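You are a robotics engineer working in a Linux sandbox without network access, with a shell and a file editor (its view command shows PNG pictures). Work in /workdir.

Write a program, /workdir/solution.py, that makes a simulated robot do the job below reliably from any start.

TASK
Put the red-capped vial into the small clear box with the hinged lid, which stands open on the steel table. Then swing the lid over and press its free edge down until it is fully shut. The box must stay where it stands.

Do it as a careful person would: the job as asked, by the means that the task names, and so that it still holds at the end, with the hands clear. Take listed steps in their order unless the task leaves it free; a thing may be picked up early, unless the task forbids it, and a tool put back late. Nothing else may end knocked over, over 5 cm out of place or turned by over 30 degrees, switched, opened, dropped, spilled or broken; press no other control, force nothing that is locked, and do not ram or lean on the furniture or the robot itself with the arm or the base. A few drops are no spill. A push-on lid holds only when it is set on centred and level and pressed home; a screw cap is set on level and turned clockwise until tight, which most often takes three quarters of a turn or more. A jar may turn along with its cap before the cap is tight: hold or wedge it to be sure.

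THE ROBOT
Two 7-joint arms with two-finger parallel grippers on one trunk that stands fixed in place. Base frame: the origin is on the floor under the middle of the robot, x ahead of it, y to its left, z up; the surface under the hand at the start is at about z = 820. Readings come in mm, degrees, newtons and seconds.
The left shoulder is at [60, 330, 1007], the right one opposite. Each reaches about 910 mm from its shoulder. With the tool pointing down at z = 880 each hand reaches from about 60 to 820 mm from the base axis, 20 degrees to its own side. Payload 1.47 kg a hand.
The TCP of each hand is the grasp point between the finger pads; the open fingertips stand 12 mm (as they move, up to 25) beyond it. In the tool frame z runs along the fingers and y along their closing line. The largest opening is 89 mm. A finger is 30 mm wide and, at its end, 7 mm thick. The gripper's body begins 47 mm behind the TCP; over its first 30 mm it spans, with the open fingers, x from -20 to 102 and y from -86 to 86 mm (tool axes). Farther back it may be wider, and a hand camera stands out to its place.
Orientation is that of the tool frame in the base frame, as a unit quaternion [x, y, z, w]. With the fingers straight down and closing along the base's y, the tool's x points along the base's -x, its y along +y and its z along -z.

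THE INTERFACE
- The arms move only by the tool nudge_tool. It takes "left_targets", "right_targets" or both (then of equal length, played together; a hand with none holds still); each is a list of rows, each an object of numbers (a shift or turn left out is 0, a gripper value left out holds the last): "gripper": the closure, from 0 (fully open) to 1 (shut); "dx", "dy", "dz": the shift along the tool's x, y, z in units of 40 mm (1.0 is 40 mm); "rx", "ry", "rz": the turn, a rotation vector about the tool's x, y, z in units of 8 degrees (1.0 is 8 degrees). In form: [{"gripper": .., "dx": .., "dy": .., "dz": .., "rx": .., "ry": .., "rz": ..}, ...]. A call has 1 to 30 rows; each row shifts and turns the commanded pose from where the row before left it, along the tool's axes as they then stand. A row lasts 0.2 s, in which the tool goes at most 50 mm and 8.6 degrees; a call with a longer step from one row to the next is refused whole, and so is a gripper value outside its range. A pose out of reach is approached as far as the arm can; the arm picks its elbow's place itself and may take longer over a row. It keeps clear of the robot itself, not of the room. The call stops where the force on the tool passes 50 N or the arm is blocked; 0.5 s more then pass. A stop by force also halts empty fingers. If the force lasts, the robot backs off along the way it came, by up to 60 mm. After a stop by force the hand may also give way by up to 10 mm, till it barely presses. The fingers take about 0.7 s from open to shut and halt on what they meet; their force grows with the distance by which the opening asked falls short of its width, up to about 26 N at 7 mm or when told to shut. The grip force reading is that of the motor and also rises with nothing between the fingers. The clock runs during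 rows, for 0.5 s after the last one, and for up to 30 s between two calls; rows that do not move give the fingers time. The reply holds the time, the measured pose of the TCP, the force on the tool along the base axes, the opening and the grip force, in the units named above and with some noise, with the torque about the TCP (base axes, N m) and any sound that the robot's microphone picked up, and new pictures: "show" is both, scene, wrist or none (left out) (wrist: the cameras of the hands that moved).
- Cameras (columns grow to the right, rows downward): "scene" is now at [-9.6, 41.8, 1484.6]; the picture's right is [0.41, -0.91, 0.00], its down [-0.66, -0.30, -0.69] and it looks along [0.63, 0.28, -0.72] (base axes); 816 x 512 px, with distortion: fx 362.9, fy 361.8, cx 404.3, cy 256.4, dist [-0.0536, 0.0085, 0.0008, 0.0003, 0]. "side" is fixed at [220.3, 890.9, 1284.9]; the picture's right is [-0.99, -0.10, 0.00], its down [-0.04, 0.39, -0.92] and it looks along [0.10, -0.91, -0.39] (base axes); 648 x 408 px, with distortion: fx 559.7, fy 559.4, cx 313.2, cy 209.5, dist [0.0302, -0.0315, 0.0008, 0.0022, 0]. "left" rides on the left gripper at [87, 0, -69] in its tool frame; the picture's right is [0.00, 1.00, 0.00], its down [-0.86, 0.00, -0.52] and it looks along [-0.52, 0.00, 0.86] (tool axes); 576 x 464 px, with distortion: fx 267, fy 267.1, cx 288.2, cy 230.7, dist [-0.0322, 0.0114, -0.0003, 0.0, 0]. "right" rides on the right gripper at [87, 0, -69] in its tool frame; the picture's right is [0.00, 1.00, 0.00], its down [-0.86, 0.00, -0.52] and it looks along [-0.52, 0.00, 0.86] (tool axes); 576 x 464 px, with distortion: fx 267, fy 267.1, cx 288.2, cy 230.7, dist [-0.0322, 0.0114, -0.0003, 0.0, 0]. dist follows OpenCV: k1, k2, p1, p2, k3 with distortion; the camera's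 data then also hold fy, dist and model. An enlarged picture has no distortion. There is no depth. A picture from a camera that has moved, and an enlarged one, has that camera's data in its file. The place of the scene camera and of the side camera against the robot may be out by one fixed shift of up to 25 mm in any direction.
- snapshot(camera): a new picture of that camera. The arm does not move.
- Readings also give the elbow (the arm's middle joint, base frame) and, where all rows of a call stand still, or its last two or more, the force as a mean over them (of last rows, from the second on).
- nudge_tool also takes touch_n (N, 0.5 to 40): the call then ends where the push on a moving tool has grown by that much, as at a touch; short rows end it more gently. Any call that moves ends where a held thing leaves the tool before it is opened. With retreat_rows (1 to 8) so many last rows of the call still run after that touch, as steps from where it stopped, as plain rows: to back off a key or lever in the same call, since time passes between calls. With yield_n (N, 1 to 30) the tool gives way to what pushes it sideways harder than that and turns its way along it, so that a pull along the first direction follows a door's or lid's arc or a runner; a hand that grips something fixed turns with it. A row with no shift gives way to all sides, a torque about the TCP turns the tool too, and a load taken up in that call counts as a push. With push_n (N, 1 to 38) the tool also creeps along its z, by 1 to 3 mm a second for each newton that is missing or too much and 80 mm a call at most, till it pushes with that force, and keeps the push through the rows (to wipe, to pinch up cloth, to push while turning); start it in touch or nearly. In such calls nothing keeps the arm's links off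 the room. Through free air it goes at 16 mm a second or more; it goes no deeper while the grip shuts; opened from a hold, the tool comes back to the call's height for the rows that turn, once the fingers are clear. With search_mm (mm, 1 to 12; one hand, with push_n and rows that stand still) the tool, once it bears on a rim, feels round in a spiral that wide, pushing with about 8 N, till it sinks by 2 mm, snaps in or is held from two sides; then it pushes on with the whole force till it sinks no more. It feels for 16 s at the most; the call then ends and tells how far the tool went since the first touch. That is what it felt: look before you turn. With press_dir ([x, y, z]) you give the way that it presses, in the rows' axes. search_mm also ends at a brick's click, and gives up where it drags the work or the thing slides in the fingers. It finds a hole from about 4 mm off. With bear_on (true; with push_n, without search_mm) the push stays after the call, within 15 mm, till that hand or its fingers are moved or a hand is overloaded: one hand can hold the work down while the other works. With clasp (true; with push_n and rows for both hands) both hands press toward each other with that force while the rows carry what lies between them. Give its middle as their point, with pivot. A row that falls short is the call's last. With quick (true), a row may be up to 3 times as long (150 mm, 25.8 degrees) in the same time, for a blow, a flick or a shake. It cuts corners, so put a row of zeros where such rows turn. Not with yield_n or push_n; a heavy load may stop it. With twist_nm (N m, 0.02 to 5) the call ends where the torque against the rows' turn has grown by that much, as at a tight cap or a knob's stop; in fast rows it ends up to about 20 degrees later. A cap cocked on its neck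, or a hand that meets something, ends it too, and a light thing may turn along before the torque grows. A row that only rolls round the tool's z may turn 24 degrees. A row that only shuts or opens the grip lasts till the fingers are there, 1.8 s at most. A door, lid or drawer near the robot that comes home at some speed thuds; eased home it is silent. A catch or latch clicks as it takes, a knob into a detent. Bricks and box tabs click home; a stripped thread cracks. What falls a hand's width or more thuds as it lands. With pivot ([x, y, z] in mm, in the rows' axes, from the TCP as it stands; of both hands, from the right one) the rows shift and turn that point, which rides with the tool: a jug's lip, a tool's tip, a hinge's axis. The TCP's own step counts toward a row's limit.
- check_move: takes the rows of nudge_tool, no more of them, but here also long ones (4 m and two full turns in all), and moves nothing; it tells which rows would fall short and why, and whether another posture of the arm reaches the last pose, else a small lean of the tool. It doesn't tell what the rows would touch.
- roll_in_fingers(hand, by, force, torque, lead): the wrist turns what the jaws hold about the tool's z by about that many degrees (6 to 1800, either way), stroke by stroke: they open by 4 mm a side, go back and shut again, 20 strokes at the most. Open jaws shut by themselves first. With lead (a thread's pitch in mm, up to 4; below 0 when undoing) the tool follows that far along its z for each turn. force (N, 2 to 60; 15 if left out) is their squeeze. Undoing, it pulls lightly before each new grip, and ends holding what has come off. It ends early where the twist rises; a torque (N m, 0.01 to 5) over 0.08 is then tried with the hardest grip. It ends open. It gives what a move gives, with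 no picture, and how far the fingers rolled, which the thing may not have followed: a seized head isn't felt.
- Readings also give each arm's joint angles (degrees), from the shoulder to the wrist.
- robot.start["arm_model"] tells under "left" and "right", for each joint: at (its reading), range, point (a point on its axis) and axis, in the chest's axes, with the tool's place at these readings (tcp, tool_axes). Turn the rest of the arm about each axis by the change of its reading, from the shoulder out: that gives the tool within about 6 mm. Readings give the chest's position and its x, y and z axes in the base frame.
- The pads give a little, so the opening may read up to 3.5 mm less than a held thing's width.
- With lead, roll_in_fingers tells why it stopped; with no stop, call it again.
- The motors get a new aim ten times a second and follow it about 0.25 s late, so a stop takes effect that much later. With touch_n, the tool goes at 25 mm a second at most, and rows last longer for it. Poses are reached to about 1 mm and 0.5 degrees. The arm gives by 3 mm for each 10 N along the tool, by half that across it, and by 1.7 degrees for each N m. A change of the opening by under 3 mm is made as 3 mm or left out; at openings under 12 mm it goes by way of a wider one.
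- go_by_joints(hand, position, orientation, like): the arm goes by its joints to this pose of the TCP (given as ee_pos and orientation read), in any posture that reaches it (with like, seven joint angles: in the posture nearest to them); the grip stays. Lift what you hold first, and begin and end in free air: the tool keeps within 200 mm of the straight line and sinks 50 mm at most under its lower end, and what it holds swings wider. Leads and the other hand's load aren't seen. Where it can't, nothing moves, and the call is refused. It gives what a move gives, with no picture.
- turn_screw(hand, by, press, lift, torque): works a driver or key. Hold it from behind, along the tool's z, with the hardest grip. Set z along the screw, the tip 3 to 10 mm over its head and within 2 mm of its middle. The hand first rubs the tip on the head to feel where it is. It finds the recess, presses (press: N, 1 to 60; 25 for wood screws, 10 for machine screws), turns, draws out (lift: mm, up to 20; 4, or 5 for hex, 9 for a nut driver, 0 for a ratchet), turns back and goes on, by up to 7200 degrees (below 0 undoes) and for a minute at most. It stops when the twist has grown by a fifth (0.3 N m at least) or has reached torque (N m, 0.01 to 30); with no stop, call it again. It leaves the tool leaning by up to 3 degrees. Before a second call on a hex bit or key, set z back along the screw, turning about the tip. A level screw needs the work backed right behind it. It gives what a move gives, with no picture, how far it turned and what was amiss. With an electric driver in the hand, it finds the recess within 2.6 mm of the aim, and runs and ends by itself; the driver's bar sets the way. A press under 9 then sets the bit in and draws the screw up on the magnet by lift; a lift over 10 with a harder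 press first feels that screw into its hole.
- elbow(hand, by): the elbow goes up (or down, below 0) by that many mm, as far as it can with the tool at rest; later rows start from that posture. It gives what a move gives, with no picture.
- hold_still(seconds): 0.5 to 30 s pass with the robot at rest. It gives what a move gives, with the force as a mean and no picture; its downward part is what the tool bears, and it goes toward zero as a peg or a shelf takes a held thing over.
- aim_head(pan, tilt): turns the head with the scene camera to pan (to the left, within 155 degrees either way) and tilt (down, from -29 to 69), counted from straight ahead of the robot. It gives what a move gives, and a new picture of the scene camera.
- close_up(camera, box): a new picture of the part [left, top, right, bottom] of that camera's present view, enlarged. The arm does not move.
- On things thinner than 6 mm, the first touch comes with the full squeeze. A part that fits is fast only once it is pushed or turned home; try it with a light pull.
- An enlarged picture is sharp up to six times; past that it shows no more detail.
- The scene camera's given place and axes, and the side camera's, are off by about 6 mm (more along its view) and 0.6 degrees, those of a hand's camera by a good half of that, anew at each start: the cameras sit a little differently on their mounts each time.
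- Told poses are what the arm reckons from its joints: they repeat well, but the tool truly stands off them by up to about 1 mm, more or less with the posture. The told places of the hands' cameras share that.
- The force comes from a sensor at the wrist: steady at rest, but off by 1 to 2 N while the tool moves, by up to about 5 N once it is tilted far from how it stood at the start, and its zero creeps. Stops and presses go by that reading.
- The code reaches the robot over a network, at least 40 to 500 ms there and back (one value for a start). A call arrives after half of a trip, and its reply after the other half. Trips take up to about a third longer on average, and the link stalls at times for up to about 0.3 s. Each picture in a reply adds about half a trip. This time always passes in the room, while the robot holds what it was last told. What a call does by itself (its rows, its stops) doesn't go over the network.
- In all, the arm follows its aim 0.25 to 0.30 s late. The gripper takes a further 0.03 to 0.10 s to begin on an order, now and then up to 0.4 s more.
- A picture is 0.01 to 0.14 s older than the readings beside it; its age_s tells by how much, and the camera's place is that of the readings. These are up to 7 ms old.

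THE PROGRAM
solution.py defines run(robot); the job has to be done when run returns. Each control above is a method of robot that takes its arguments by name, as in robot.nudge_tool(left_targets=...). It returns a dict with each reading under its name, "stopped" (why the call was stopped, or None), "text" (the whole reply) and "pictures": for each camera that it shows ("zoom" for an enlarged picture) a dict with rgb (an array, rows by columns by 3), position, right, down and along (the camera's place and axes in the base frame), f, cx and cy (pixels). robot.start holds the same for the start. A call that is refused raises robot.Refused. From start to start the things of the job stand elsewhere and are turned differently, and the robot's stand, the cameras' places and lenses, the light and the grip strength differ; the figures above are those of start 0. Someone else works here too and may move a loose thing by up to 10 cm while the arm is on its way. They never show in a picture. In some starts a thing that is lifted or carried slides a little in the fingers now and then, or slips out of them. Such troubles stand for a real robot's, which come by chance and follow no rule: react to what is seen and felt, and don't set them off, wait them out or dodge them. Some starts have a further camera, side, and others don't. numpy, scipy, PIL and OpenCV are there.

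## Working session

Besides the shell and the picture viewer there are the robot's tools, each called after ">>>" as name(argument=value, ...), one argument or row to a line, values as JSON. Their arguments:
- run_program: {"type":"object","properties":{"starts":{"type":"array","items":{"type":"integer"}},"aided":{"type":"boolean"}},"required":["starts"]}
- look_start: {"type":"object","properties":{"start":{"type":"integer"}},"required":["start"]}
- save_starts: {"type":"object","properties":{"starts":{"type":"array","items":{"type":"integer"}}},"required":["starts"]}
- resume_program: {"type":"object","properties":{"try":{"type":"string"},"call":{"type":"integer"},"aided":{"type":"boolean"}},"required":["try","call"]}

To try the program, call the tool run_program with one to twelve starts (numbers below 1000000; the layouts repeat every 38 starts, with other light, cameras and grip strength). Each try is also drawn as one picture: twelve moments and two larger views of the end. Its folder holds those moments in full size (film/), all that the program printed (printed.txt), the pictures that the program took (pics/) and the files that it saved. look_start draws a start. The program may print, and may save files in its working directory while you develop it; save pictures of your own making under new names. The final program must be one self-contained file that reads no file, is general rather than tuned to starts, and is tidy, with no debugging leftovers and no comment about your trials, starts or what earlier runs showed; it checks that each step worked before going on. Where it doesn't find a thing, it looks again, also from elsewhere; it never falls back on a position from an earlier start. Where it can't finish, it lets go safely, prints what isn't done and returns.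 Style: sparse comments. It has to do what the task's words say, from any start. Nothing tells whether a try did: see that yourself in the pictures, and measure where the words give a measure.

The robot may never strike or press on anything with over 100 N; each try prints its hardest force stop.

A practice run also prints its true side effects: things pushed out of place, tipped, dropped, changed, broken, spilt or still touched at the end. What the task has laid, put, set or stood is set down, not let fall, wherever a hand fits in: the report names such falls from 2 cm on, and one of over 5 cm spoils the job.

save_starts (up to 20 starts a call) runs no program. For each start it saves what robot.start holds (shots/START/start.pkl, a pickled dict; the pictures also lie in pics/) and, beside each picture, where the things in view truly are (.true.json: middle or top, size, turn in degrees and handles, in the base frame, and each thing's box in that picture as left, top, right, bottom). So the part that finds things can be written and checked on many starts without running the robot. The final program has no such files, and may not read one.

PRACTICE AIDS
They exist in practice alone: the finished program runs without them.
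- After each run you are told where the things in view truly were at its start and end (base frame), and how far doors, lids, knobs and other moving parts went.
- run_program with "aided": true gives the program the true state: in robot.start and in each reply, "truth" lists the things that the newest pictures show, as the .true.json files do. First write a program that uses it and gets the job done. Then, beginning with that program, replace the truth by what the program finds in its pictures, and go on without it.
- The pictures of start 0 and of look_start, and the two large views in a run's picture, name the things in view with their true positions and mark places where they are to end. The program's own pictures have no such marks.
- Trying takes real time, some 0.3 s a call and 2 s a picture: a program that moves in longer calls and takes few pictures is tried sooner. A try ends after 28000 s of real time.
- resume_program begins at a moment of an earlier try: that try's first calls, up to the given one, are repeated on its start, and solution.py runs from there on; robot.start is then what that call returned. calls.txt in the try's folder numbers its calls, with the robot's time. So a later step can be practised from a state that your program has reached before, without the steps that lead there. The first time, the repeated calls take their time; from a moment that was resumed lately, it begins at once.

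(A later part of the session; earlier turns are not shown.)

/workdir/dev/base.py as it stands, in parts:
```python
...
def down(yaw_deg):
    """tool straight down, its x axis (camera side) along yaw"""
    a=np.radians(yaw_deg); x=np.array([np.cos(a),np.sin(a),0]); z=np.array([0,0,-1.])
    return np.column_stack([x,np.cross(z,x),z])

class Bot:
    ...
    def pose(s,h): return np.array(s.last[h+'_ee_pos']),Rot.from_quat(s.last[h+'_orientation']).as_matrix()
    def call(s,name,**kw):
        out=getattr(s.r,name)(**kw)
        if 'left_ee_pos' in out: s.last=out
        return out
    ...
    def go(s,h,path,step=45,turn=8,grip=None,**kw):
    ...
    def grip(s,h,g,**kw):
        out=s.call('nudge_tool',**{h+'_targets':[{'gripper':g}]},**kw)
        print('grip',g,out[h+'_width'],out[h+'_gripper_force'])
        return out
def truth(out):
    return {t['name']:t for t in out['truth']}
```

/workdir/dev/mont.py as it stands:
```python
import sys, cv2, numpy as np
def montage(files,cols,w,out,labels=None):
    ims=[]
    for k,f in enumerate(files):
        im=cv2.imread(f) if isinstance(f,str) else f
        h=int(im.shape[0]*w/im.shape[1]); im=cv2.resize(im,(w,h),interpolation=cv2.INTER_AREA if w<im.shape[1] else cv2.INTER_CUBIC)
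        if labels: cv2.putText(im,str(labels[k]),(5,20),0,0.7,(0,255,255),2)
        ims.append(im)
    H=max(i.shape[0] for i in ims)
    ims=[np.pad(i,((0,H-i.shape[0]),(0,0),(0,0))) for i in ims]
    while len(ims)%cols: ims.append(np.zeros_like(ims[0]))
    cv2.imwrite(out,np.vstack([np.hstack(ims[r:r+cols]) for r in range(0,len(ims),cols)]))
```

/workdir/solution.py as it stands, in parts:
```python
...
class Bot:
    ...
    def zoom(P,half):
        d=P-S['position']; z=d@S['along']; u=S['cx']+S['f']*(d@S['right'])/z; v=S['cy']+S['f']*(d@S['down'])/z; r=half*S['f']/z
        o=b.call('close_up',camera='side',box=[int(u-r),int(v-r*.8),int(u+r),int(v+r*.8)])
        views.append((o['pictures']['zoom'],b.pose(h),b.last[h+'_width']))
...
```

View /workdir/dev/m1.png

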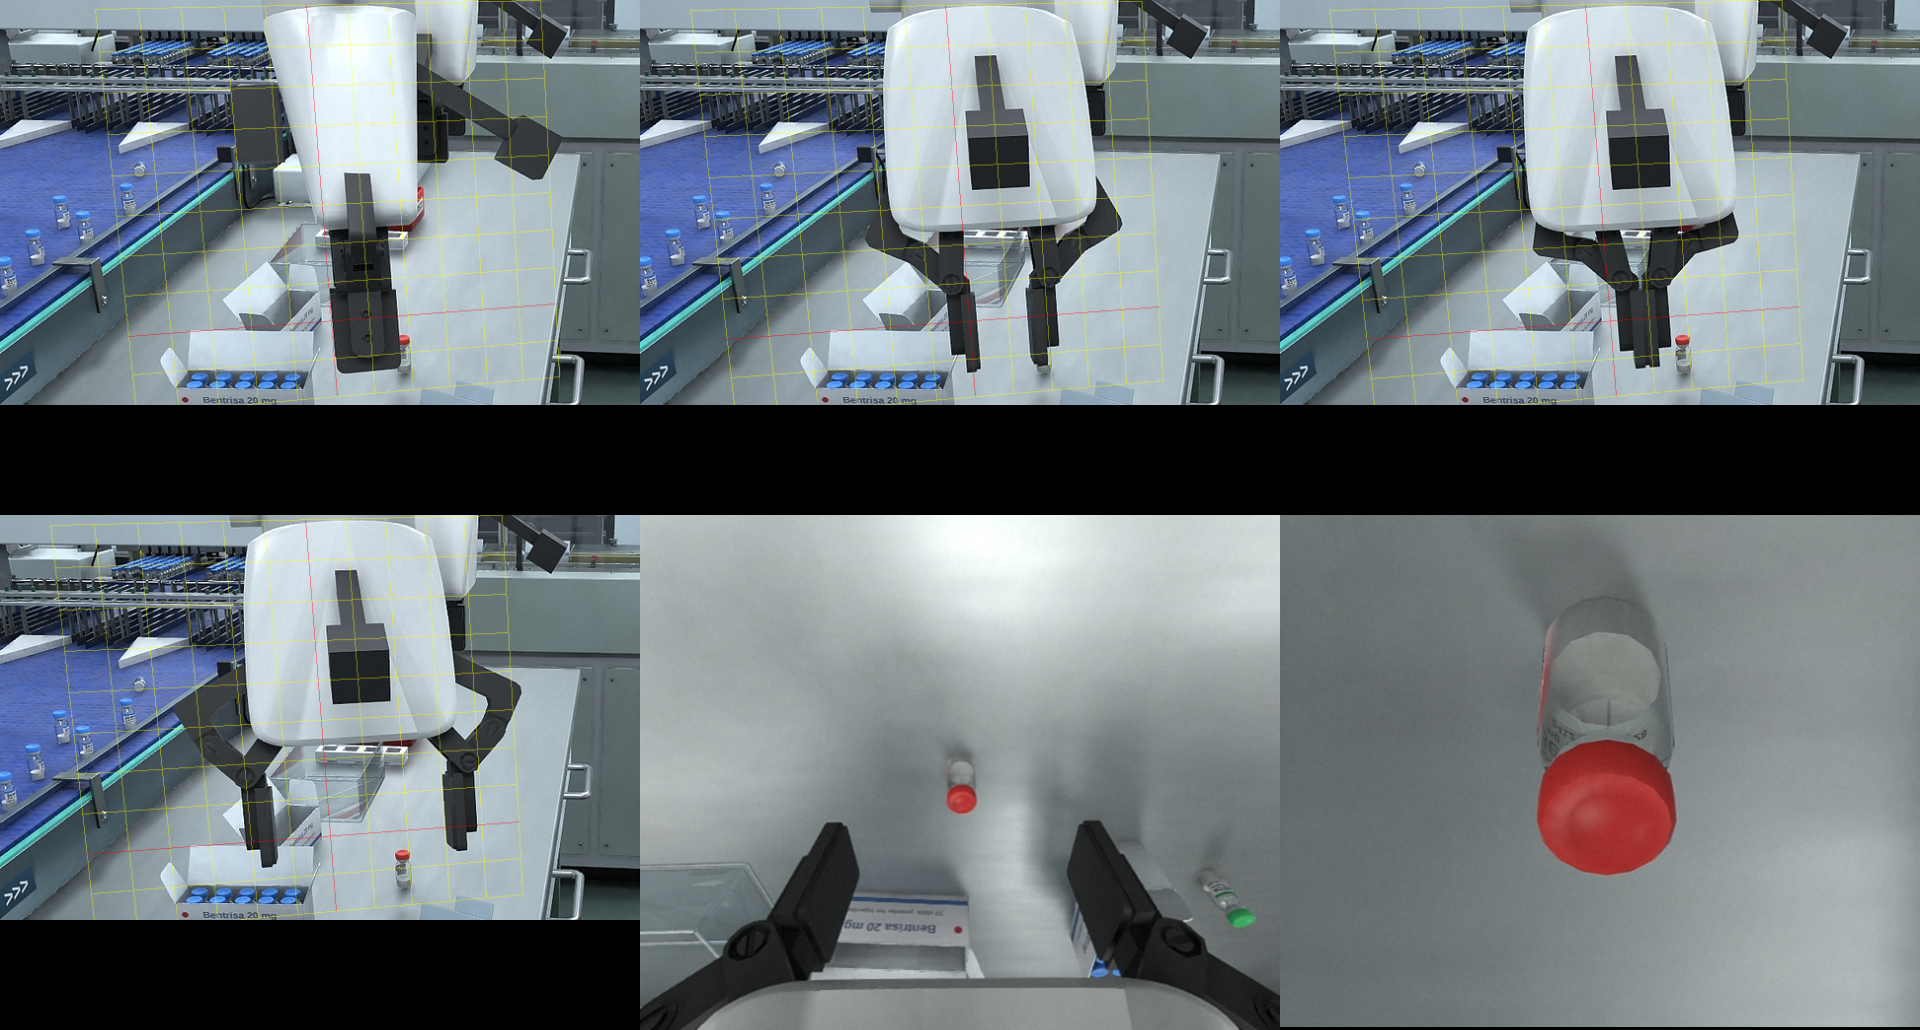

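```bash
cd /workdir/dev; cat > grid.py <<'E'
import pickle, numpy as np, cv2, glob
from mont import montage
V=pickle.load(open('../runs/004_start0/views.pkl','rb'))
p,(t,R),w=V[0]
# rectify onto tool x-z plane, 5 px/mm
xs=np.arange(-80,140,.2); zs=np.arange(-150,40,.2)
X,Z=np.meshgrid(xs,zs)
P=t+X[...,None]*R[:,0]+Z[...,None]*R[:,2]-p['position']
z=P@p['along']; u=p['cx']+p['f']*(P@p['right'])/z; v=p['cy']+p['f']*(P@p['down'])/z
im=cv2.remap(cv2.cvtColor(p['rgb'],cv2.COLOR_RGB2BGR),u.astype('f4'),v.astype('f4'),cv2.INTER_CUBIC)
im=(255*(im/255.)**.6).astype('u1')
for a in range(-80,140,20): cv2.line(im,((a+80)*5,0),((a+80)*5,20),(0,0,255),1); cv2.putText(im,str(a),((a+80)*5,35),0,.5,(0,0,255),1)
for a in range(-140,40,20): cv2.line(im,(0,(a+150)*5),(20,(a+150)*5),(0,0,255),1); cv2.putText(im,str(a),(22,(a+150)*5),0,.5,(0,0,255),1)
cv2.imwrite('m1.png',im)
E
python3 grid.py
```

```text
(no output)
```

View /workdir/dev/m1.png

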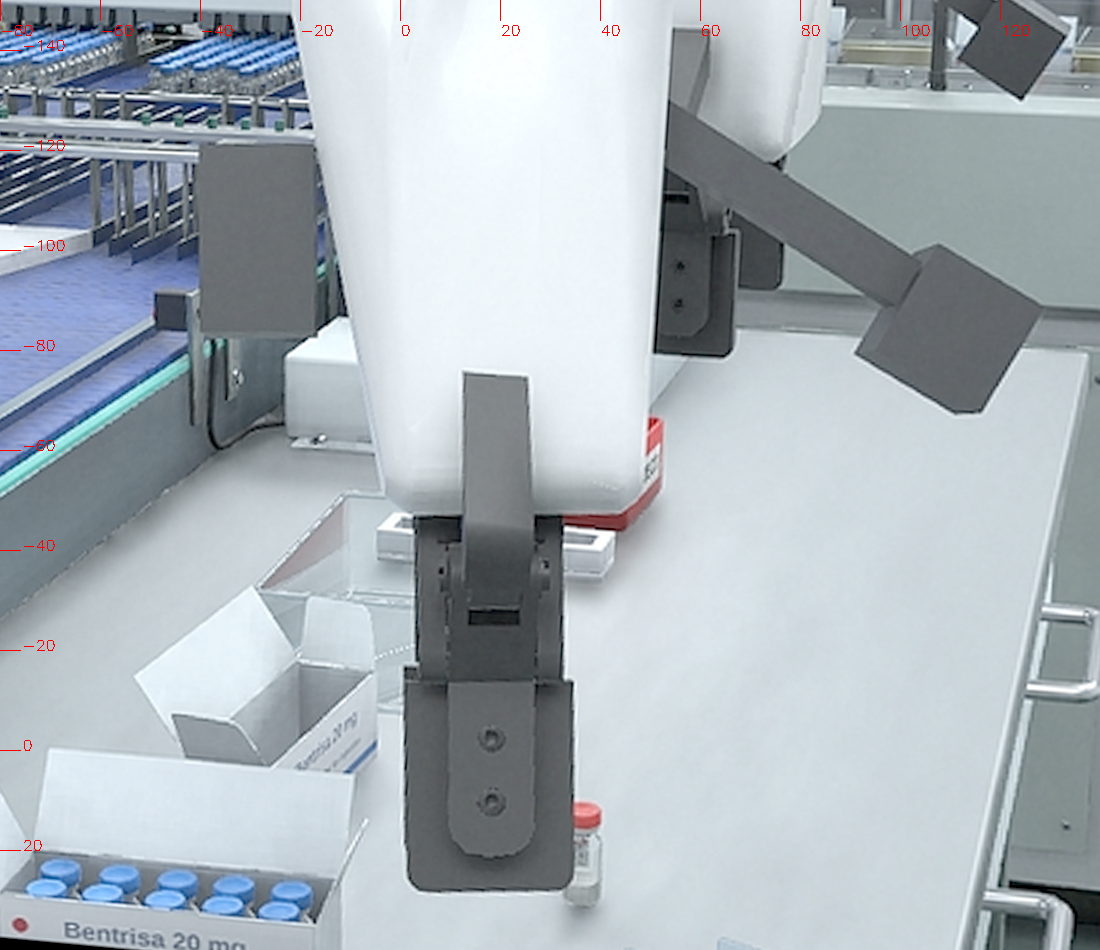

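```bash
cd /workdir; cat dev/base.py > solution.py; cat >> solution.py <<'E'
def run(robot):
    b=Bot(robot); T=truth(robot.start)
    box=T['lidded sample box']; c=np.array(box['centre']); yaw=box['yaw']
    a=np.radians(yaw); ex=np.array([np.cos(a),np.sin(a),0]); ey=np.array([-np.sin(a),np.cos(a),0]); o=np.array([c[0],c[1],0])
    B=lambda x,y,z: o+ex*x+ey*y+[0,0,z]
    v=np.array(T['red-capped vial']['centre'])
    h='left'
    b.go('right',[([300,-400,1150],down(180))])
    R=down(yaw-90)
    b.go(h,[([v[0],v[1],1000],R)],grip=0.55)
    b.go(h,[([v[0],v[1],890],R)],show='wrist')
    b.go(h,[([v[0],v[1],858],R)],step=10,show='wrist')
    b.grip(h,1,show='wrist')
    b.go(h,[([v[0],v[1],930],R)],step=20,show='wrist')
    b.go(h,[([v[0],v[1],980],R),(B(0,-5,980),R)],step=30,show='wrist')
    b.go(h,[(B(0,-5,870),R)],step=20,show='wrist')
    out=b.go(h,[(B(0,-5,857),R)],step=2,touch_n=3,show='wrist'); print(out['text'])
    b.grip(h,0.68,show='wrist')
    out=b.go(h,[(B(0,-5,980),R)],step=20,show='wrist')
    b.grip(h,1)
    def st(out):
        T=truth(out); l=T.get('sample box lid'); x=T.get('lidded sample box'); 
        print('    lid',l and (l['now'],l['pivot']),'box',x and (x.get('centre'),x['yaw'],x.get('tilt')),'vial',T.get('red-capped vial',{}).get('centre'), [l for l in out['text'].split('\n') if 'sound' in l or 'click' in l or 'thud' in l])
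    st(out)
    st(b.go(h,[(B(0,85,980),R),(B(0,85,867+52+25),R)],step=30,show='wrist'))
    for y in (70,60):
        st(b.go(h,[(B(0,y,867+52+25),R)],step=5,show='wrist'))
    for th in (90,75,60,45,30,20,12,8,5,3):
        t=np.radians(th); r=52+(90-th)/90*9
        st(b.go(h,[(B(0,33-r*np.cos(t)+15+2*np.sin(t),867+r*np.sin(t)+25+2*np.cos(t)),R)],step=4,show='wrist'))
    p,_=b.pose(h)
    for k in range(6):
        out=b.go(h,[(p-[0,0,1.5*(k+1)],R)],step=4,show='wrist'); st(out)
        if abs(out[h+'_contact_force'][2])>22: break
    print(out['text'])
    st(b.go(h,[(p+[0,0,60],R)],step=20,show='both'))
    b.call('close_up',camera=h,box=[188,120,388,300])
E
```

```text
(no output)
```

>>> run_program(
  starts=[10],
  aided=true,
)

```text
start 10: the program ran to its end; ended at 58 s after 33 calls; force stops 0; side effects: none; picture: runs/005_start10/film.png
truly, at the start (base frame, mm): red-capped vial middle [415.0, -124.0, 839.0], turned -57.0 degrees; lidded sample box top [430.0, 212.0, 823.0], turned -43.0 degrees; sample box lid middle [462.0, 246.0, 900.0], turned to 110.1 degrees (shut 0.0, open 115.0); lidded sample box middle [430.0, 212.0, 843.0], turned -43.0 degrees; front dust flap middle [593.0, 170.0, 873.0], turned to 112.0 degrees (shut 0.0, open 150.0); flip-off cap middle [637.0, 255.0, 856.0], turned -90.0 degrees; packed vial middle [613.0, 180.0, 841.0], turned 153.0 degrees; green-capped vial middle [637.0, 255.0, 837.0], turned -90.0 degrees; packed vial middle [615.0, 163.0, 841.0], turned -75.0 degrees; front dust flap middle [603.0, 511.0, 873.0], turned to 112.0 degrees (shut 0.0, open 150.0); packed vial middle [634.0, 182.0, 841.0], turned 81.0 degrees; carton lid middle [659.0, 145.0, 877.0], turned to 125.0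 degrees (shut 0.0, open 165.0); packed vial middle [636.0, 165.0, 841.0], turned -37.0 degrees; front dust flap middle [668.0, -59.0, 873.0], turned to 112.0 degrees (shut 0.0, open 150.0); packed vial middle [656.0, 183.0, 841.0], turned 39.0 degrees; packed vial middle [657.0, 166.0, 841.0], turned 126.0 degrees
truly, at the end (base frame, mm): red-capped vial middle [425.0, 208.0, 843.0], turned -57.0 degrees; lidded sample box top [429.0, 211.0, 823.0], turned -43.0 degrees; sample box lid middle [428.0, 210.0, 868.0], turned to -0.0 degrees (shut 0.0, open 115.0); lidded sample box middle [429.0, 211.0, 843.0], turned -43.0 degrees; front dust flap middle [593.0, 170.0, 873.0], turned to 112.0 degrees (shut 0.0, open 150.0); packed vial middle [634.0, 182.0, 841.0], turned 81.0 degrees; flip-off cap middle [637.0, 255.0, 856.0], turned -90.0 degrees; packed vial middle [636.0, 165.0, 841.0], turned -37.0 degrees; green-capped vial middle [637.0, 255.0, 837.0], turned -90.0 degrees; carton lid middle [659.0, 145.0, 877.0], turned to 125.0 degrees (shut 0.0, open 165.0); packed vial middle [656.0, 183.0, 841.0], turned 39.0 degrees; carton drawer middle [487.0, 264.0, 700.0], slid to 0.0 (shut 0.0, open 300.0); packed vial middle [657.0, 166.0, 841.0], turned 126.0 degrees; filled carton middle [657.0, 175.0, 840.0], turned -86.0 degrees; packed vial middle [679.0, 185.0, 841.0], turned -176.0 degrees; packed vial middle [679.0, 168.0, 841.0], turned 77.0 degrees
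truly, parts that move: sample box lid turns from 0 (shut) to 115 (open) degrees: 110.1 at the start, -0 to 110.1 on the way, -0 at the end; front dust flap turns from 0 (shut) to 150 (open) degrees: 112 at the start, 112 to 112 on the way, 112 at the end; front dust flap turns from 0 (shut) to 150 (open) degrees: 112 at the start, 112 to 112 on the way, 112 at the end; carton lid turns from 0 (shut) to 165 (open) degrees: 125 at the start, 125 to 125 on the way, 125 at the end; front dust flap turns from 0 (shut) to 150 (open) degrees: 112 at the start, 112 to 112 on the way, 112 at the end; tool drawer slides from 0 (shut) to 300 (open) mm: 0 at the start, 0 to 0 on the way, 0 at the end; carton lid turns from 0 (shut) to 165 (open) degrees: 125 at the start, 125 to 125 on the way, 125 at the end; rear dust flap turns from 0 (shut) to 150 (open) degrees: 118 at the start, 118 to 118 on the way, 118 at the end
 [421.6 203.  895.7] err [ 0.2 -0.5 -0.1] 0.3 F [0.4, -0.1, 0.5] w 0.0 J [39.4, -11.6, -19.6, 141.2, -5.3, 49.9, -109.6] t 48.6
    lid (2.5, [453.0, 236.0, 867.0]) box ([430.0, 212.0, 843.0], -43.0, 0) vial [426.0, 208.0, 843.0] []
go left [421.6 203.  894.2] err [ 0.  -0.3  0.1] 0.3 F [0.0, 0.1, 0.6] w 0.0 J [39.3, -11.5, -19.5, 141.3, -5.2, 49.7, -109.1] t 49.8
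    lid (1.2, [453.0, 236.0, 867.0]) box ([430.0, 212.0, 843.0], -43.0, 0) vial [426.0, 208.0, 843.0] []
go left [421.6 203.  892.7] err [0.  0.9 0.3] 0.4 F [0.0, 0.0, 1.2] w 0.0 J [39.3, -11.6, -19.9, 141.7, -4.8, 49.1, -110.3] t 51.0
    lid (-0.0, [453.0, 236.0, 867.0]) box ([430.0, 212.0, 843.0], -43.0, 0) vial [426.0, 208.0, 843.0] ['heard: thud']
go left [421.6 203.  891.2] err [ 0.9 -0.3  1.7] 0.4 F [-0.2, 0.9, 4.3] w 0.0 J [39.4, -10.9, -19.7, 140.9, -4.9, 49.8, -109.4] t 52.1
    lid (-0.0, [453.0, 236.0, 867.0]) box ([430.0, 211.0, 843.0], -43.0, 0) vial [426.0, 207.0, 843.0] []
go left [421.6 203.  889.7] err [ 0.6 -0.4  3.1] 0.6 F [-0.2, 1.5, 8.6] w 0.0 J [39.3, -11.6, -19.6, 141.8, -5.4, 48.7, -109.4] t 53.4
    lid (-0.0, [453.0, 236.0, 867.0]) box ([430.0, 211.0, 843.0], -43.0, 0) vial [426.0, 207.0, 843.0] []
go left [421.6 203.  888.2] err [ 0.9 -0.4  4.3] 0.4 F [-2.2, 2.0, 18.0] w 0.0 J [39.3, -11.2, -19.8, 141.5, -4.6, 49.0, -110.1] t 54.9
    lid (-0.0, [453.0, 236.0, 867.0]) box ([431.0, 211.0, 843.0], -43.0, 0) vial [426.0, 207.0, 843.0] []
clock: 54.9
left_ee_pos: [422.5, 202.6, 892.5]
left_orientation: [-0.399, 0.917, -0.003, -0.001]
left_contact_force: [-2.2, 2.0, 18.0]
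left_torque: [0.06, 0.04, 0.0]
left_width: 0.0
left_gripper_force: 17.4
left_joint angles: [39.3, -11.2, -19.8, 141.5, -4.6, 49.0, -110.1]
left_elbow: [65.1, 349.1, 1303.9]
right_ee_pos: [299.0, -399.0, 1150.6]
right_orientation: [0.0, 1.0, 0.0, 0.0]
right_contact_force: [0.1, 0.5, -0.1]
right_torque: [-0.08, 0.03, 0.0]
right_width: 88.7
right_gripper_force: 0.0
right_joint angles: [44.4, -52.6, -28.2, 119.1, -23.3, 108.4, -161.4]
right_elbow: [-68.9, -491.1, 1221.9]
left joints allow a turn about the tool's z of: [70.0, -290.0]
chest position: [-0.3, -0.2, 1007.0]
chest axes: [[1.0, 0.0, 0.0003], [0.0, 1.0, 0.0001], [-0.0003, -0.0001, 1.0]]
head pan, tilt: [1.6, 54.7]
go left [421.6 203.  957.2] err [-2.9  0.3 -9.4] 0.4 F [0.1, -0.3, 0.4] w 0.0 J [38.8, -16.4, -18.2, 136.2, -5.8, 59.9, -108.7] t 56.6
    lid (-0.0, [452.0, 236.0, 867.0]) box ([429.0, 211.0, 843.0], -43.0, 0) vial [425.0, 208.0, 843.0] []
```

```bash
cd /workdir; grep -E "^(go|grip|    lid|stopped|touch|STOP)" runs/005_start10/printed.txt | cut -c1-170 | sed 's/J \[.*\] t/t/' | head -48; sed -n '/^clock/,/^head/p' runs/005_start10/printed.txt | head -8; cd dev;  python3 -c "
from mont import *
import glob
f=sorted(glob.glob('../runs/005_start10/pics/*left.png'))+sorted(glob.glob('../runs/005_start10/pics/*zoom.png')); print(len(f))
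k=[1,2,3,4,5,7,8,9,10,14,16,-2]
montage([f[i] for i in k],4,480,'m1.png',[f[i][-12:-4] for i in k])
"
```

```text
go right [ 300 -400 1150] err [-0.6  0.8  0.5] 0.0 F [0.0, 0.3, -0.1] w 88.7 t 3.3
go left [ 415. -124. 1000.] err [-0.4 -0.6  0.5] 0.3 F [0.1, 0.5, 0.4] w 40.3 t 6.1
go left [ 415. -124.  890.] err [ 0.2  0.7 -0.7] 0.3 F [-0.3, 0.3, -0.1] w 40.3 t 7.7
go left [ 415. -124.  858.] err [ 0.  -0.3  0.7] 0.3 F [0.2, 0.2, 0.2] w 40.3 t 9.5
grip 1 15.5 23.4
go left [ 415. -124.  930.] err [-0.5 -0.7 -0.1] 0.2 F [-0.2, 0.3, 0.1] w 15.5 t 12.7
go left [426.6 208.3 980. ] err [-0.8  0.6 -0.1] 0.2 F [-0.2, 0.1, -0.3] w 15.5 t 16.7
go left [426.6 208.3 870. ] err [ 0.5 -0.2 -0.2] 0.6 F [-0.3, 0.3, 0.1] w 15.5 t 18.9
STOP stopped in row 6 (left hand): the force on the tool changed by as much as was asked; the commanded pose now lies on the row's line, as far along as the tool got
go left [426.6 208.3 857. ] err [-0.7 -0.1  6.1] 0.3 F [0.7, 0.2, 0.7] w 15.5 t 21.1
stopped in row 6 (left hand): the force on the tool changed by as much as was asked; the commanded pose now lies on the row's line, as far along as the tool got
grip 0.68 28.5 0.1
go left [426.6 208.3 980. ] err [ 0. -1.  1.] 0.4 F [0.0, 0.5, 0.1] w 28.5 t 24.7
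grip 1 0.0 18.6
    lid (110.1, [453.0, 236.0, 867.0]) box ([430.0, 212.0, 843.0], -43.0, 0) vial [426.0, 208.0, 843.0] []
go left [488.  274.2 944. ] err [ 0.1  0.4 -0.3] 0.2 F [0.1, 0.4, 0.6] w 0.0 t 28.3
    lid (110.1, [453.0, 236.0, 867.0]) box ([430.0, 212.0, 843.0], -43.0, 0) vial [426.0, 208.0, 843.0] []
go left [477.7 263.2 944. ] err [-0.6 -0.3 -0.3] 0.2 F [0.3, -0.1, 0.3] w 0.0 t 30.1
    lid (104.2, [453.0, 236.0, 867.0]) box ([430.0, 212.0, 843.0], -43.0, 0) vial [426.0, 208.0, 843.0] []
go left [470.9 255.9 944. ] err [ 0.2 -0.6  1.3] 0.3 F [0.0, 0.4, 0.2] w 0.0 t 31.5
    lid (97.2, [453.0, 236.0, 867.0]) box ([430.0, 212.0, 843.0], -43.0, 0) vial [426.0, 208.0, 843.0] []
go left [464.1 248.6 944. ] err [ 0.4 -0.2 -0.2] 0.6 F [0.6, 0.2, -0.1] w 0.0 t 33.1
    lid (89.4, [453.0, 236.0, 867.0]) box ([430.0, 212.0, 843.0], -43.0, 0) vial [426.0, 208.0, 843.0] []
go left [454.6 238.4 944.2] err [-0.2  0.3 -0.2] 0.3 F [0.1, 0.3, 0.4] w 0.0 t 35.0
    lid (75.2, [453.0, 236.0, 867.0]) box ([430.0, 212.0, 843.0], -43.0, 0) vial [426.0, 208.0, 843.0] []
go left [445.2 228.3 940.6] err [ 0.1  0.3 -0. ] 0.3 F [0.5, 0.2, 0.3] w 0.0 t 36.8
    lid (60.7, [453.0, 236.0, 867.0]) box ([430.0, 212.0, 843.0], -43.0, 0) vial [426.0, 208.0, 843.0] []
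go left [436.5 218.9 933.4] err [-0.4 -0.3  0.3] 0.4 F [0.3, 0.3, 0.2] w 0.0 t 38.6
    lid (45.3, [453.0, 236.0, 867.0]) box ([430.0, 212.0, 843.0], -43.0, 0) vial [426.0, 208.0, 843.0] []
go left [429.2 211.1 922.7] err [0.2 0.2 0.2] 0.5 F [0.1, 0.0, 0.2] w 0.0 t 40.4
    lid (31.1, [453.0, 236.0, 867.0]) box ([430.0, 212.0, 843.0], -43.0, 0) vial [426.0, 208.0, 843.0] []
go left [425.4 207.1 914.1] err [ 0.3 -0.4 -0.2] 0.2 F [0.4, 0.2, 0.1] w 0.0 t 42.0
    lid (20.5, [453.0, 236.0, 867.0]) box ([430.0, 212.0, 843.0], -43.0, 0) vial [426.0, 208.0, 843.0] []
go left [423.1 204.6 906.4] err [-0.   0.2 -0.2] 0.5 F [0.3, 0.2, 0.0] w 0.0 t 43.6
    lid (12.8, [453.0, 236.0, 867.0]) box ([430.0, 212.0, 843.0], -43.0, 0) vial [426.0, 208.0, 843.0] []
go left [422.3 203.7 902.4] err [-0.4  0.4  0.4] 0.5 F [-0.1, 0.2, 0.6] w 0.0 t 45.0
    lid (9.3, [453.0, 236.0, 867.0]) box ([430.0, 212.0, 843.0], -43.0, 0) vial [426.0, 208.0, 843.0] []
go left [421.8 203.2 899.3] err [ 0.  -0.1  0.1] 0.3 F [0.2, 0.0, 0.0] w 0.0 t 46.2
    lid (6.1, [453.0, 236.0, 867.0]) box ([430.0, 212.0, 843.0], -43.0, 0) vial [426.0, 208.0, 843.0] []
go left [421.5 202.8 897.2] err [0.1 0.2 0. ] 0.4 F [0.1, 0.1, 0.4] w 0.0 t 47.4
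    lid (3.8, [453.0, 236.0, 867.0]) box ([430.0, 212.0, 843.0], -43.0, 0) vial [426.0, 208.0, 843.0] []
go left [421.6 203.  895.7] err [ 0.2 -0.5 -0.1] 0.3 F [0.4, -0.1, 0.5] w 0.0 t 48.6
    lid (2.5, [453.0, 236.0, 867.0]) box ([430.0, 212.0, 843.0], -43.0, 0) vial [426.0, 208.0, 843.0] []
go left [421.6 203.  894.2] err [ 0.  -0.3  0.1] 0.3 F [0.0, 0.1, 0.6] w 0.0 t 49.8
    lid (1.2, [453.0, 236.0, 867.0]) box ([430.0, 212.0, 843.0], -43.0, 0) vial [426.0, 208.0, 843.0] []
go left [421.6 203.  892.7] err [0.  0.9 0.3] 0.4 F [0.0, 0.0, 1.2] w 0.0 t 51.0
    lid (-0.0, [453.0, 236.0, 867.0]) box ([430.0, 212.0, 843.0], -43.0, 0) vial [426.0, 208.0, 843.0] ['heard: thud']
go left [421.6 203.  891.2] err [ 0.9 -0.3  1.7] 0.4 F [-0.2, 0.9, 4.3] w 0.0 t 52.1
clock: 21.1
left_ee_pos: [425.9, 208.2, 863.1]
left_orientation: [-0.398, 0.917, -0.002, -0.002]
left_contact_force: [0.7, 0.2, 0.7]
left_torque: [-0.02, 0.06, 0.01]
left_width: 15.5
left_gripper_force: 23.5
left_joint angles: [41.0, -7.4, -22.6, 143.1, -3.7, 43.8, -111.9]
31
```

View /workdir/dev/m1.png

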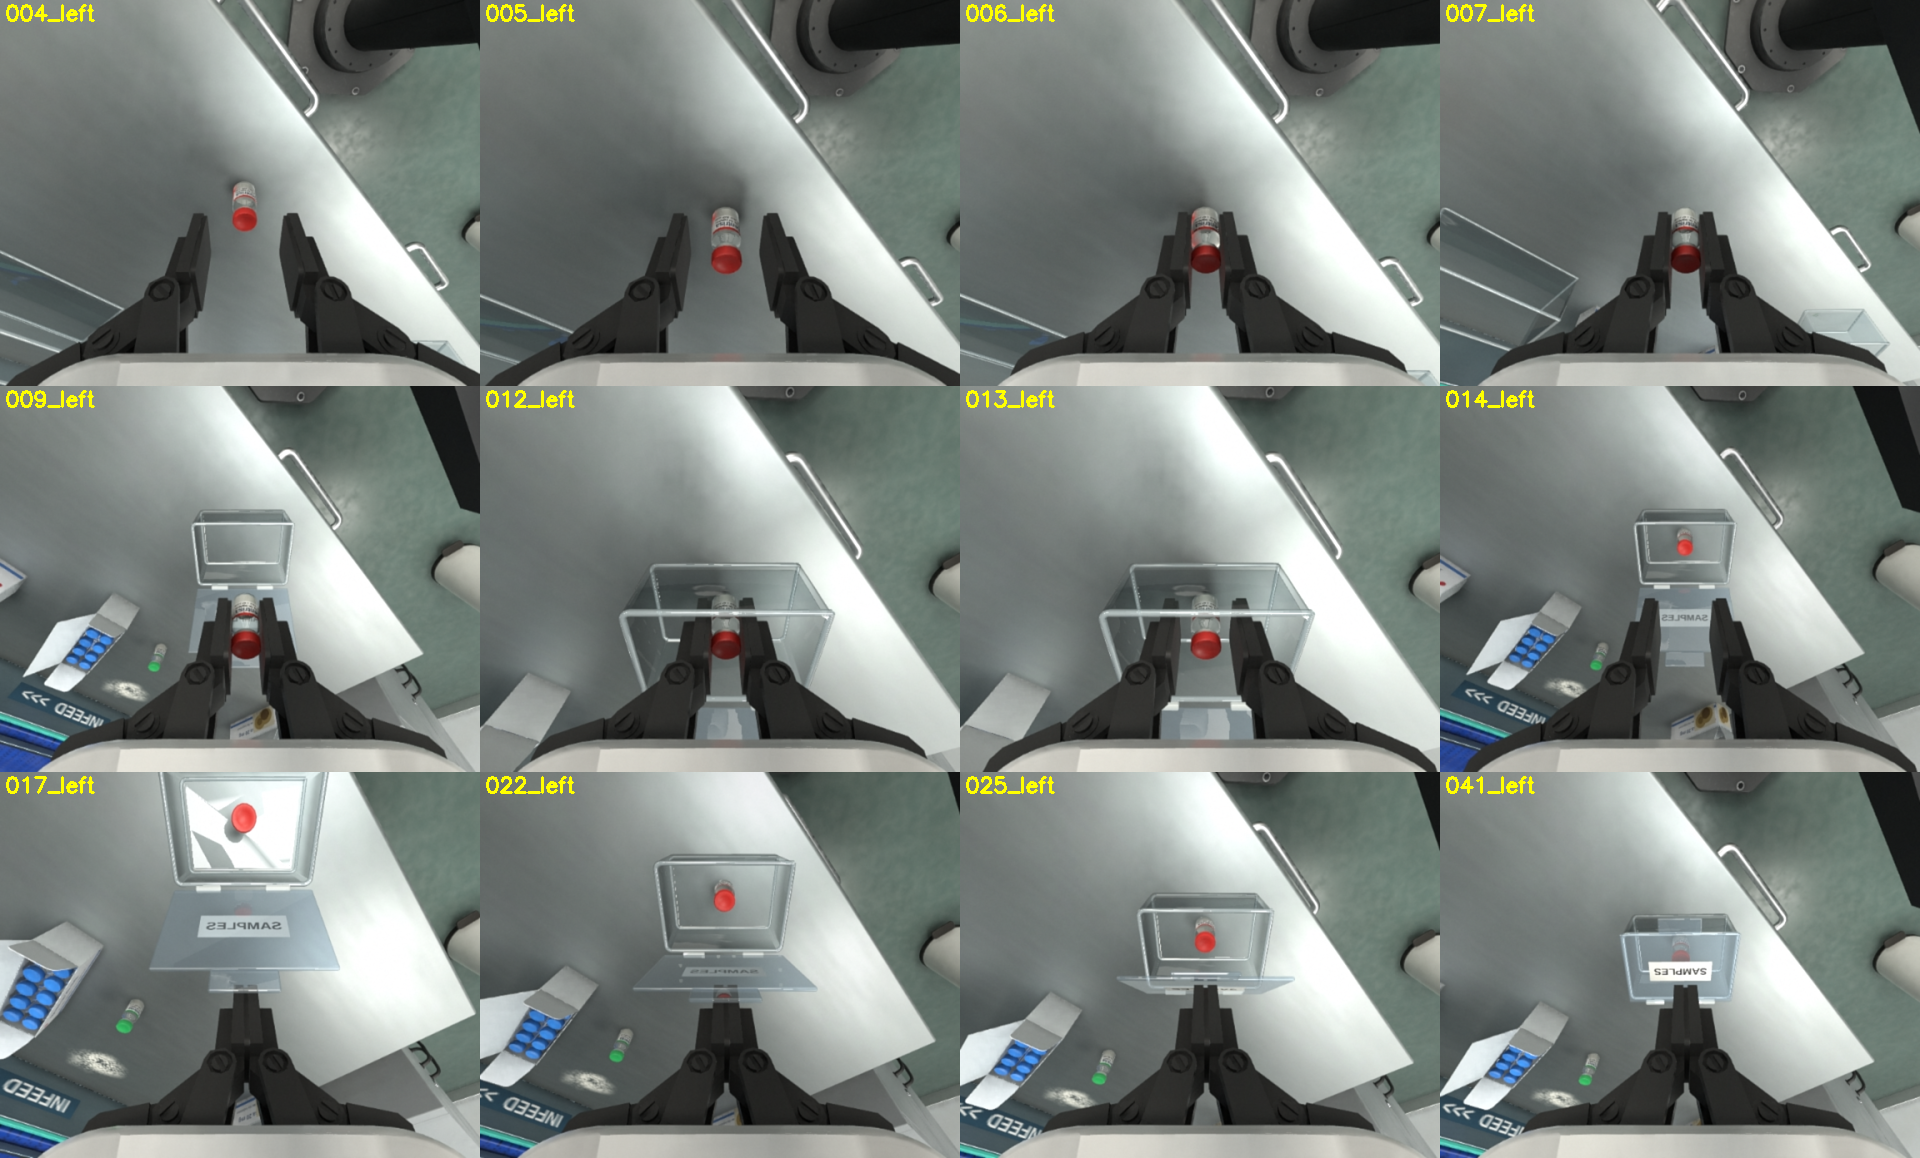

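```bash
cd /workdir/dev; cat > lay.py <<'E'
import pickle, json, glob, numpy as np, cv2
allT={}
W=np.zeros((900,1500,3),'u1')+255
def P(x,y): return int(600-y*1.3*1+0),int(500-x*1.3)
for i in range(38):
    t=json.load(open(f'../shots/{i}/pics/000_scene.true.json'))['things']
    d={x['name']:x for x in t}
    g=np.array(d['green-capped vial']['centre']) if 'green-capped vial' in d else None
    if g is None: print(i,'no green'); continue
    gy=d['green-capped vial']['yaw']
    for x in t:
        if 'size' in x and 'centre' in x and x['name'] not in('packed vial','red-capped vial','lidded sample box'):
            allT.setdefault(x['name'],set()).add((tuple(np.array(x['centre'][:2])-g[:2]),tuple(x['size']),x['yaw']))
    v=np.array(d['red-capped vial']['centre'])-g; b=d['lidded sample box']; c=np.array(b.get('centre',b.get('top')))-g
    a=np.radians(b['yaw']); R=np.array([[np.cos(a),-np.sin(a)],[np.sin(a),np.cos(a)]])
    print(i,'green',g[:2],gy,'vial',v[:2],'box',c[:2],'vial in box',np.round(R.T@(v-c)[:2]))
for k,v in allT.items(): print(k,[tuple(map(float,a))+s+(y,) for a,s,y in list(v)[:1]])
E
python3 lay.py
cat > caperr.py <<'E'
import pickle, json, numpy as np, cv2
E=[]
for i in range(38):
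    s=pickle.load(open(f'../shots/{i}/start.pkl','rb'))
    for c in ('left','right','scene'):
        t={x['name']:x for x in json.load(open(f'../shots/{i}/pics/000_{c}.true.json'))['things']}
        v=t['red-capped vial']
        if 'box' not in v: continue
        p=s['pictures'][c]; l,tp,r,b=v['box']; im=p['rgb'].astype(float)
        m=np.zeros(im.shape[:2],bool); m[max(tp-2,0):b+3,max(l-2,0):r+3]=1
        red=(im[...,0]-im[...,1:].max(2))/(im[...,0]+10); m&=red>0.3
        if m.sum()<5: print(i,c,'nored',red[max(tp-2,0):b+3,max(l-2,0):r+3].max().round(2)); continue
        vv,uu=np.nonzero(m); K=np.array([[p['f'],0,p['cx']],[0,p['fy'],p['cy']],[0,0,1]])
        x,y=cv2.undistortPoints(np.array([[[uu.mean(),vv.mean()]]]),K,p['dist'])[0,0]
        d=p['right']*x+p['down']*y+p['along']; X=p['position']+d*(855-p['position'][2])/d[2]
        E.append((c=='scene',*(X[:2]-v['centre'][:2])))
E=np.array(E)
for k in (0,1): e=E[E[:,0]==k,1:]; print(k,len(e),e.mean(0),e.std(0),np.abs(e).max(0))
E
python3 caperr.py
```

```text
0 green [554. 155.] -90.0 vial [-106. -195.] box [-193.  121.] vial in box [-204.  257.]
1 green [632. 255.] -90.0 vial [-101. -333.] box [ -76. -273.] vial in box [-31. -57.]
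2 no green
3 no green
4 no green
5 green [629. 205.] -90.0 vial [-146. -372.] box [-118.   45.] vial in box [414.  59.]
6 no green
7 green [598. 205.] -90.0 vial [-133. -101.] box [-110. -226.] vial in box [ 47. 118.]
8 no green
9 no green
10 green [637. 255.] -90.0 vial [-222. -379.] box [-207.  -43.] vial in box [ 218. -256.]
11 no green
12 green [660. 205.] -90.0 vial [-195. -428.] box [-104. -218.] vial in box [133. 186.]
13 no green
14 no green
15 no green
16 no green
17 no green
18 no green
19 green [654. 205.] -90.0 vial [-139. -115.] box [-137. -221.] vial in box [ -22. -104.]
20 green [650. 255.] -90.0 vial [-228. -181.] box [-119. -286.] vial in box [-146.  -39.]
21 no green
22 no green
23 green [638. 205.] -90.0 vial [-190. -386.] box [-179.  -35.] vial in box [-220. -274.]
24 no green
25 green [618. 205.] -90.0 vial [ -87. -415.] box [-184.  -27.] vial in box [-356.  181.]
26 no green
27 no green
28 no green
29 green [606. 205.] -90.0 vial [-219. -437.] box [-125. -201.] vial in box [-245.   69.]
30 no green
31 no green
32 green [610. 205.] -90.0 vial [-251. -102.] box [-163. -158.] vial in box [-98. -37.]
33 green [613. 205.] -90.0 vial [-181. -253.] box [ -94. -163.] vial in box [-104.   70.]
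34 green [555. 205.] -90.0 vial [-181. -329.] box [-211. -157.] vial in box [ 66. 162.]
35 no green
36 green [567. 205.] -90.0 vial [ -78. -433.] box [-137.    2.] vial in box [ 423. -116.]
37 no green
flip-off cap [(0.0, 0.0, 15.0, 15.0, 4.0, -90.0)]
filled carton [(20.0, -80.0, 38.0, 118.0, 41.0, -86.0)]
green-capped vial [(0.0, 0.0, 16.0, 16.0, 34.0, -90.0)]
oil-stained carton [(30.0, 257.0, 38.0, 118.0, 41.0, -90.0)]
kitchen scale [(-19.0, 545.0, 170.0, 220.0, 18.0, -90.0)]
transparent box [(35.0, -435.0, 160.0, 110.0, 55.0, -88.0)]
empty carton [(35.0, -250.0, 38.0, 118.0, 41.0, -4.0)]
2 left nored -0.08
4 left nored 0.31
8 left nored 0.06
0 63 [-0.3020048  -0.16019391] [3.53375301 3.55449543] [ 7.77254394 10.966693  ]
1 38 [ 0.16501692 -0.49882462] [14.98696336 14.42264299] [35.45184078 28.52142966]
```

```bash
cd /workdir/dev; cat > vis.py <<'E'
import numpy as np, cv2
from scipy import ndimage, optimize
TABLE=820.0
RIM_X,RIM_Y,RIM_Z=43.6,31.0,44.5
HINGE_Y,HINGE_Z=33.2,47.0

class View:
    def __init__(s,pic):
        s.rgb=pic['rgb']; s.h,s.w=s.rgb.shape[:2]
        s.at=np.array(pic['position'],float); s.axes=np.array([pic['right'],pic['down'],pic['along']],float)
        s.f=np.array([pic['f'],pic.get('fy',pic['f'])]); s.c=np.array([pic['cx'],pic['cy']])
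        s.dist=np.array(pic.get('dist',np.zeros(5)),float)
        s.log=np.log(s.rgb.astype(np.float32).mean(2)+20)
    def project(s,P):
        q=(np.asarray(P,float)-s.at)@s.axes.T
        z=np.maximum(q[...,2],1e-3); x,y=np.clip(q[...,0]/z,-2,2),np.clip(q[...,1]/z,-2,2)
        k1,k2,p1,p2,_=s.dist; r=x*x+y*y; k=1+k1*r+k2*r*r
        return np.stack([x*k+2*p1*x*y+p2*(r+2*x*x),y*k+p1*(r+2*y*y)+2*p2*x*y],-1)*s.f+s.c
    def ray(s,uv):
        K=np.array([[s.f[0],0,s.c[0]],[0,s.f[1],s.c[1]],[0,0,1]])
        x,y=cv2.undistortPoints(np.array([[uv]],float),K,s.dist)[0,0]
        d=np.array([x,y,1])@s.axes
        return d/np.linalg.norm(d)
    def on_plane(s,uv,z):
        d=s.ray(uv); return s.at+d*(z-s.at[2])/d[2]
    def sample(s,img,P,fill=None):
        uv=s.project(P).astype(np.float32); sh=uv.shape[:-1]; uv=uv.reshape(-1,sh[-1],2)
        kw=dict(borderMode=cv2.BORDER_REPLICATE) if fill is None else dict(borderValue=fill)
        return cv2.remap(img,uv,None,cv2.INTER_LINEAR,**kw).reshape(sh+img.shape[2:])

def lid_pt(x,r,ang,n=2.0):
    a=np.radians(ang); return [x,HINGE_Y-r*np.cos(a)+n*np.sin(a),HINGE_Z+r*np.sin(a)+n*np.cos(a)]
def rect(x,y,z,c=4):
    return [([-x+c,s*y,z],[x-c,s*y,z]) for s in (-1,1)]+[([s*x,-y+c,z],[s*x,y-c,z]) for s in (-1,1)]
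def lid_lines(a):
    L=lambda x,r: lid_pt(x,r,a)
    return [(L(-45,66),L(45,66)),(L(-45,3),L(-45,66)),(L(45,3),L(45,66)),(L(-17,78),L(17,78)),
            (L(-25,25),L(25,25)),(L(-25,43),L(25,43)),(L(-25,25),L(-25,43)),(L(25,25),L(25,43))]
def to_world(P,pose):
    x,y,yaw=pose; c,s=np.cos(np.radians(yaw)),np.sin(np.radians(yaw))
    return np.asarray(P,float)@np.array([[c,s,0],[-s,c,0],[0,0,1]])+[x,y,TABLE]
def draw(v,pose,ang=110,k=1,im=None):
    if im is None: im=cv2.resize(cv2.cvtColor(v.rgb,cv2.COLOR_RGB2BGR),None,fx=k,fy=k,interpolation=cv2.INTER_CUBIC)
    segs=rect(RIM_X,RIM_Y,RIM_Z)+rect(RIM_X,RIM_Y,2)+lid_lines(ang)+[([s*15,HINGE_Y+.8,HINGE_Z],[s*31,HINGE_Y+.8,HINGE_Z]) for s in (-1,1)]
    for a,b in segs:
        p,q=(v.project(to_world([a,b],pose))+.5)*k-.5
        cv2.line(im,tuple(np.round(p*16).astype(int)),tuple(np.round(q*16).astype(int)),(0,0,255),1,cv2.LINE_AA,4)
    return im
E
cat > cal.py <<'E'
import pickle
from vis import *
from mont import montage
from scipy.spatial.transform import Rotation as Rot
V=pickle.load(open('../runs/003_start10/views.pkl','rb'))
Z=[V[1],V[3],V[5],V[7]]
obs={'hA':{0:(326,465),1:(1240,483),2:(545,1070),3:(1372,917)},'hB':{0:(500,465),1:(1373,378),2:(562,905),3:(1270,781)},
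'rimFB':{0:(608,223),1:(1252,126),2:(271,812),3:(1016,865)},'lidBtop':{1:(1592,543),2:(773,930),3:(1326,692)},
'lidAbot':{0:(241,468),1:(1184,533),2:(541,1143)},'lidBbot':{0:(586,469),1:(1447,326),2:(575,812)},'tabB':{2:(784,1119),3:(1449,829)},'tabA':{2:(746,1258),3:(1541,969)},
'l1':{0:(311,551),1:(1266,567),2:(602,1133)},'l2':{0:(516,551),1:(1427,449),2:(628,937)},'l3':{0:(521,619),1:(1461,511),2:(677,974)},'l4':{0:(307,619),1:(1283,627),2:(643,1177)},
'floorBB':{0:(555,365),1:(1390,250),2:(522,775)},'floorBA':{0:(270,365),1:(1180,423),2:(513,1042),3:(1222,1010)}}
obs.pop('floorBA')
def views(t):
    out=[]
    for p in Z:
        v=View(p); v.at=v.at+t[:3]@v.axes; v.axes=Rot.from_rotvec(np.radians(t[3:6])).as_matrix()@v.axes; out.append(v)
    return out
def tri(vs,o):
    A=np.zeros((3,3));b=np.zeros(3); rs=[]
    for k,(u,v) in o.items():
        d=vs[k].ray((np.array([u-800*(k%2),v-640*(k//2)])+.5)*576/800-.5); M=np.eye(3)-np.outer(d,d);A+=M;b+=M@vs[k].at; rs.append((M,vs[k].at))
    X=np.linalg.solve(A,b); return X,np.concatenate([M@(X-o) for M,o in rs])
def res(t):
    vs=views(t); return np.concatenate([tri(vs,o)[1] for o in obs.values()]+[t[:3]/10,t[3:]/1.2,[tri(vs,obs['hA'])[0][2]-867]])
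t=optimize.least_squares(res,np.zeros(6)).x; print(t.round(2)); vs=views(t)
a=np.radians(-43); R=np.array([[np.cos(a),-np.sin(a),0],[np.sin(a),np.cos(a),0],[0,0,1]])
for k,o in obs.items():
    X,r=tri(vs,o); print(k,(R.T@(X-[430,212,820])).round(1),np.abs(r).max().round(2))
montage([draw(v,(430,212,-43)) for v in vs],2,700,'m1.png')
E
python3 cal.py
```

```text
[-2.04  1.63 -1.36  0.25  0.34  0.18]
hA [22.3 32.6 47. ] 0.3
hB [-22.7  32.5  46.9] 0.37
rimFB [-43.6 -32.2  43.9] 0.21
lidBtop [-44.9  56.3 106.9] 0.16
lidAbot [44.2 33.2 48. ] 0.22
lidBbot [-44.7  33.5  47.5] 0.28
tabB [-16.5  60.4 118.9] 0.25
tabA [ 16.7  60.5 117.7] 0.23
l1 [24.9 43.4 68.7] 0.1
l2 [-25.3  43.3  68.5] 0.07
l3 [-25.3  49.5  85.3] 0.22
l4 [24.9 49.2 85. ] 0.82
floorBB [-41.3  26.3   6.9] 0.65
```

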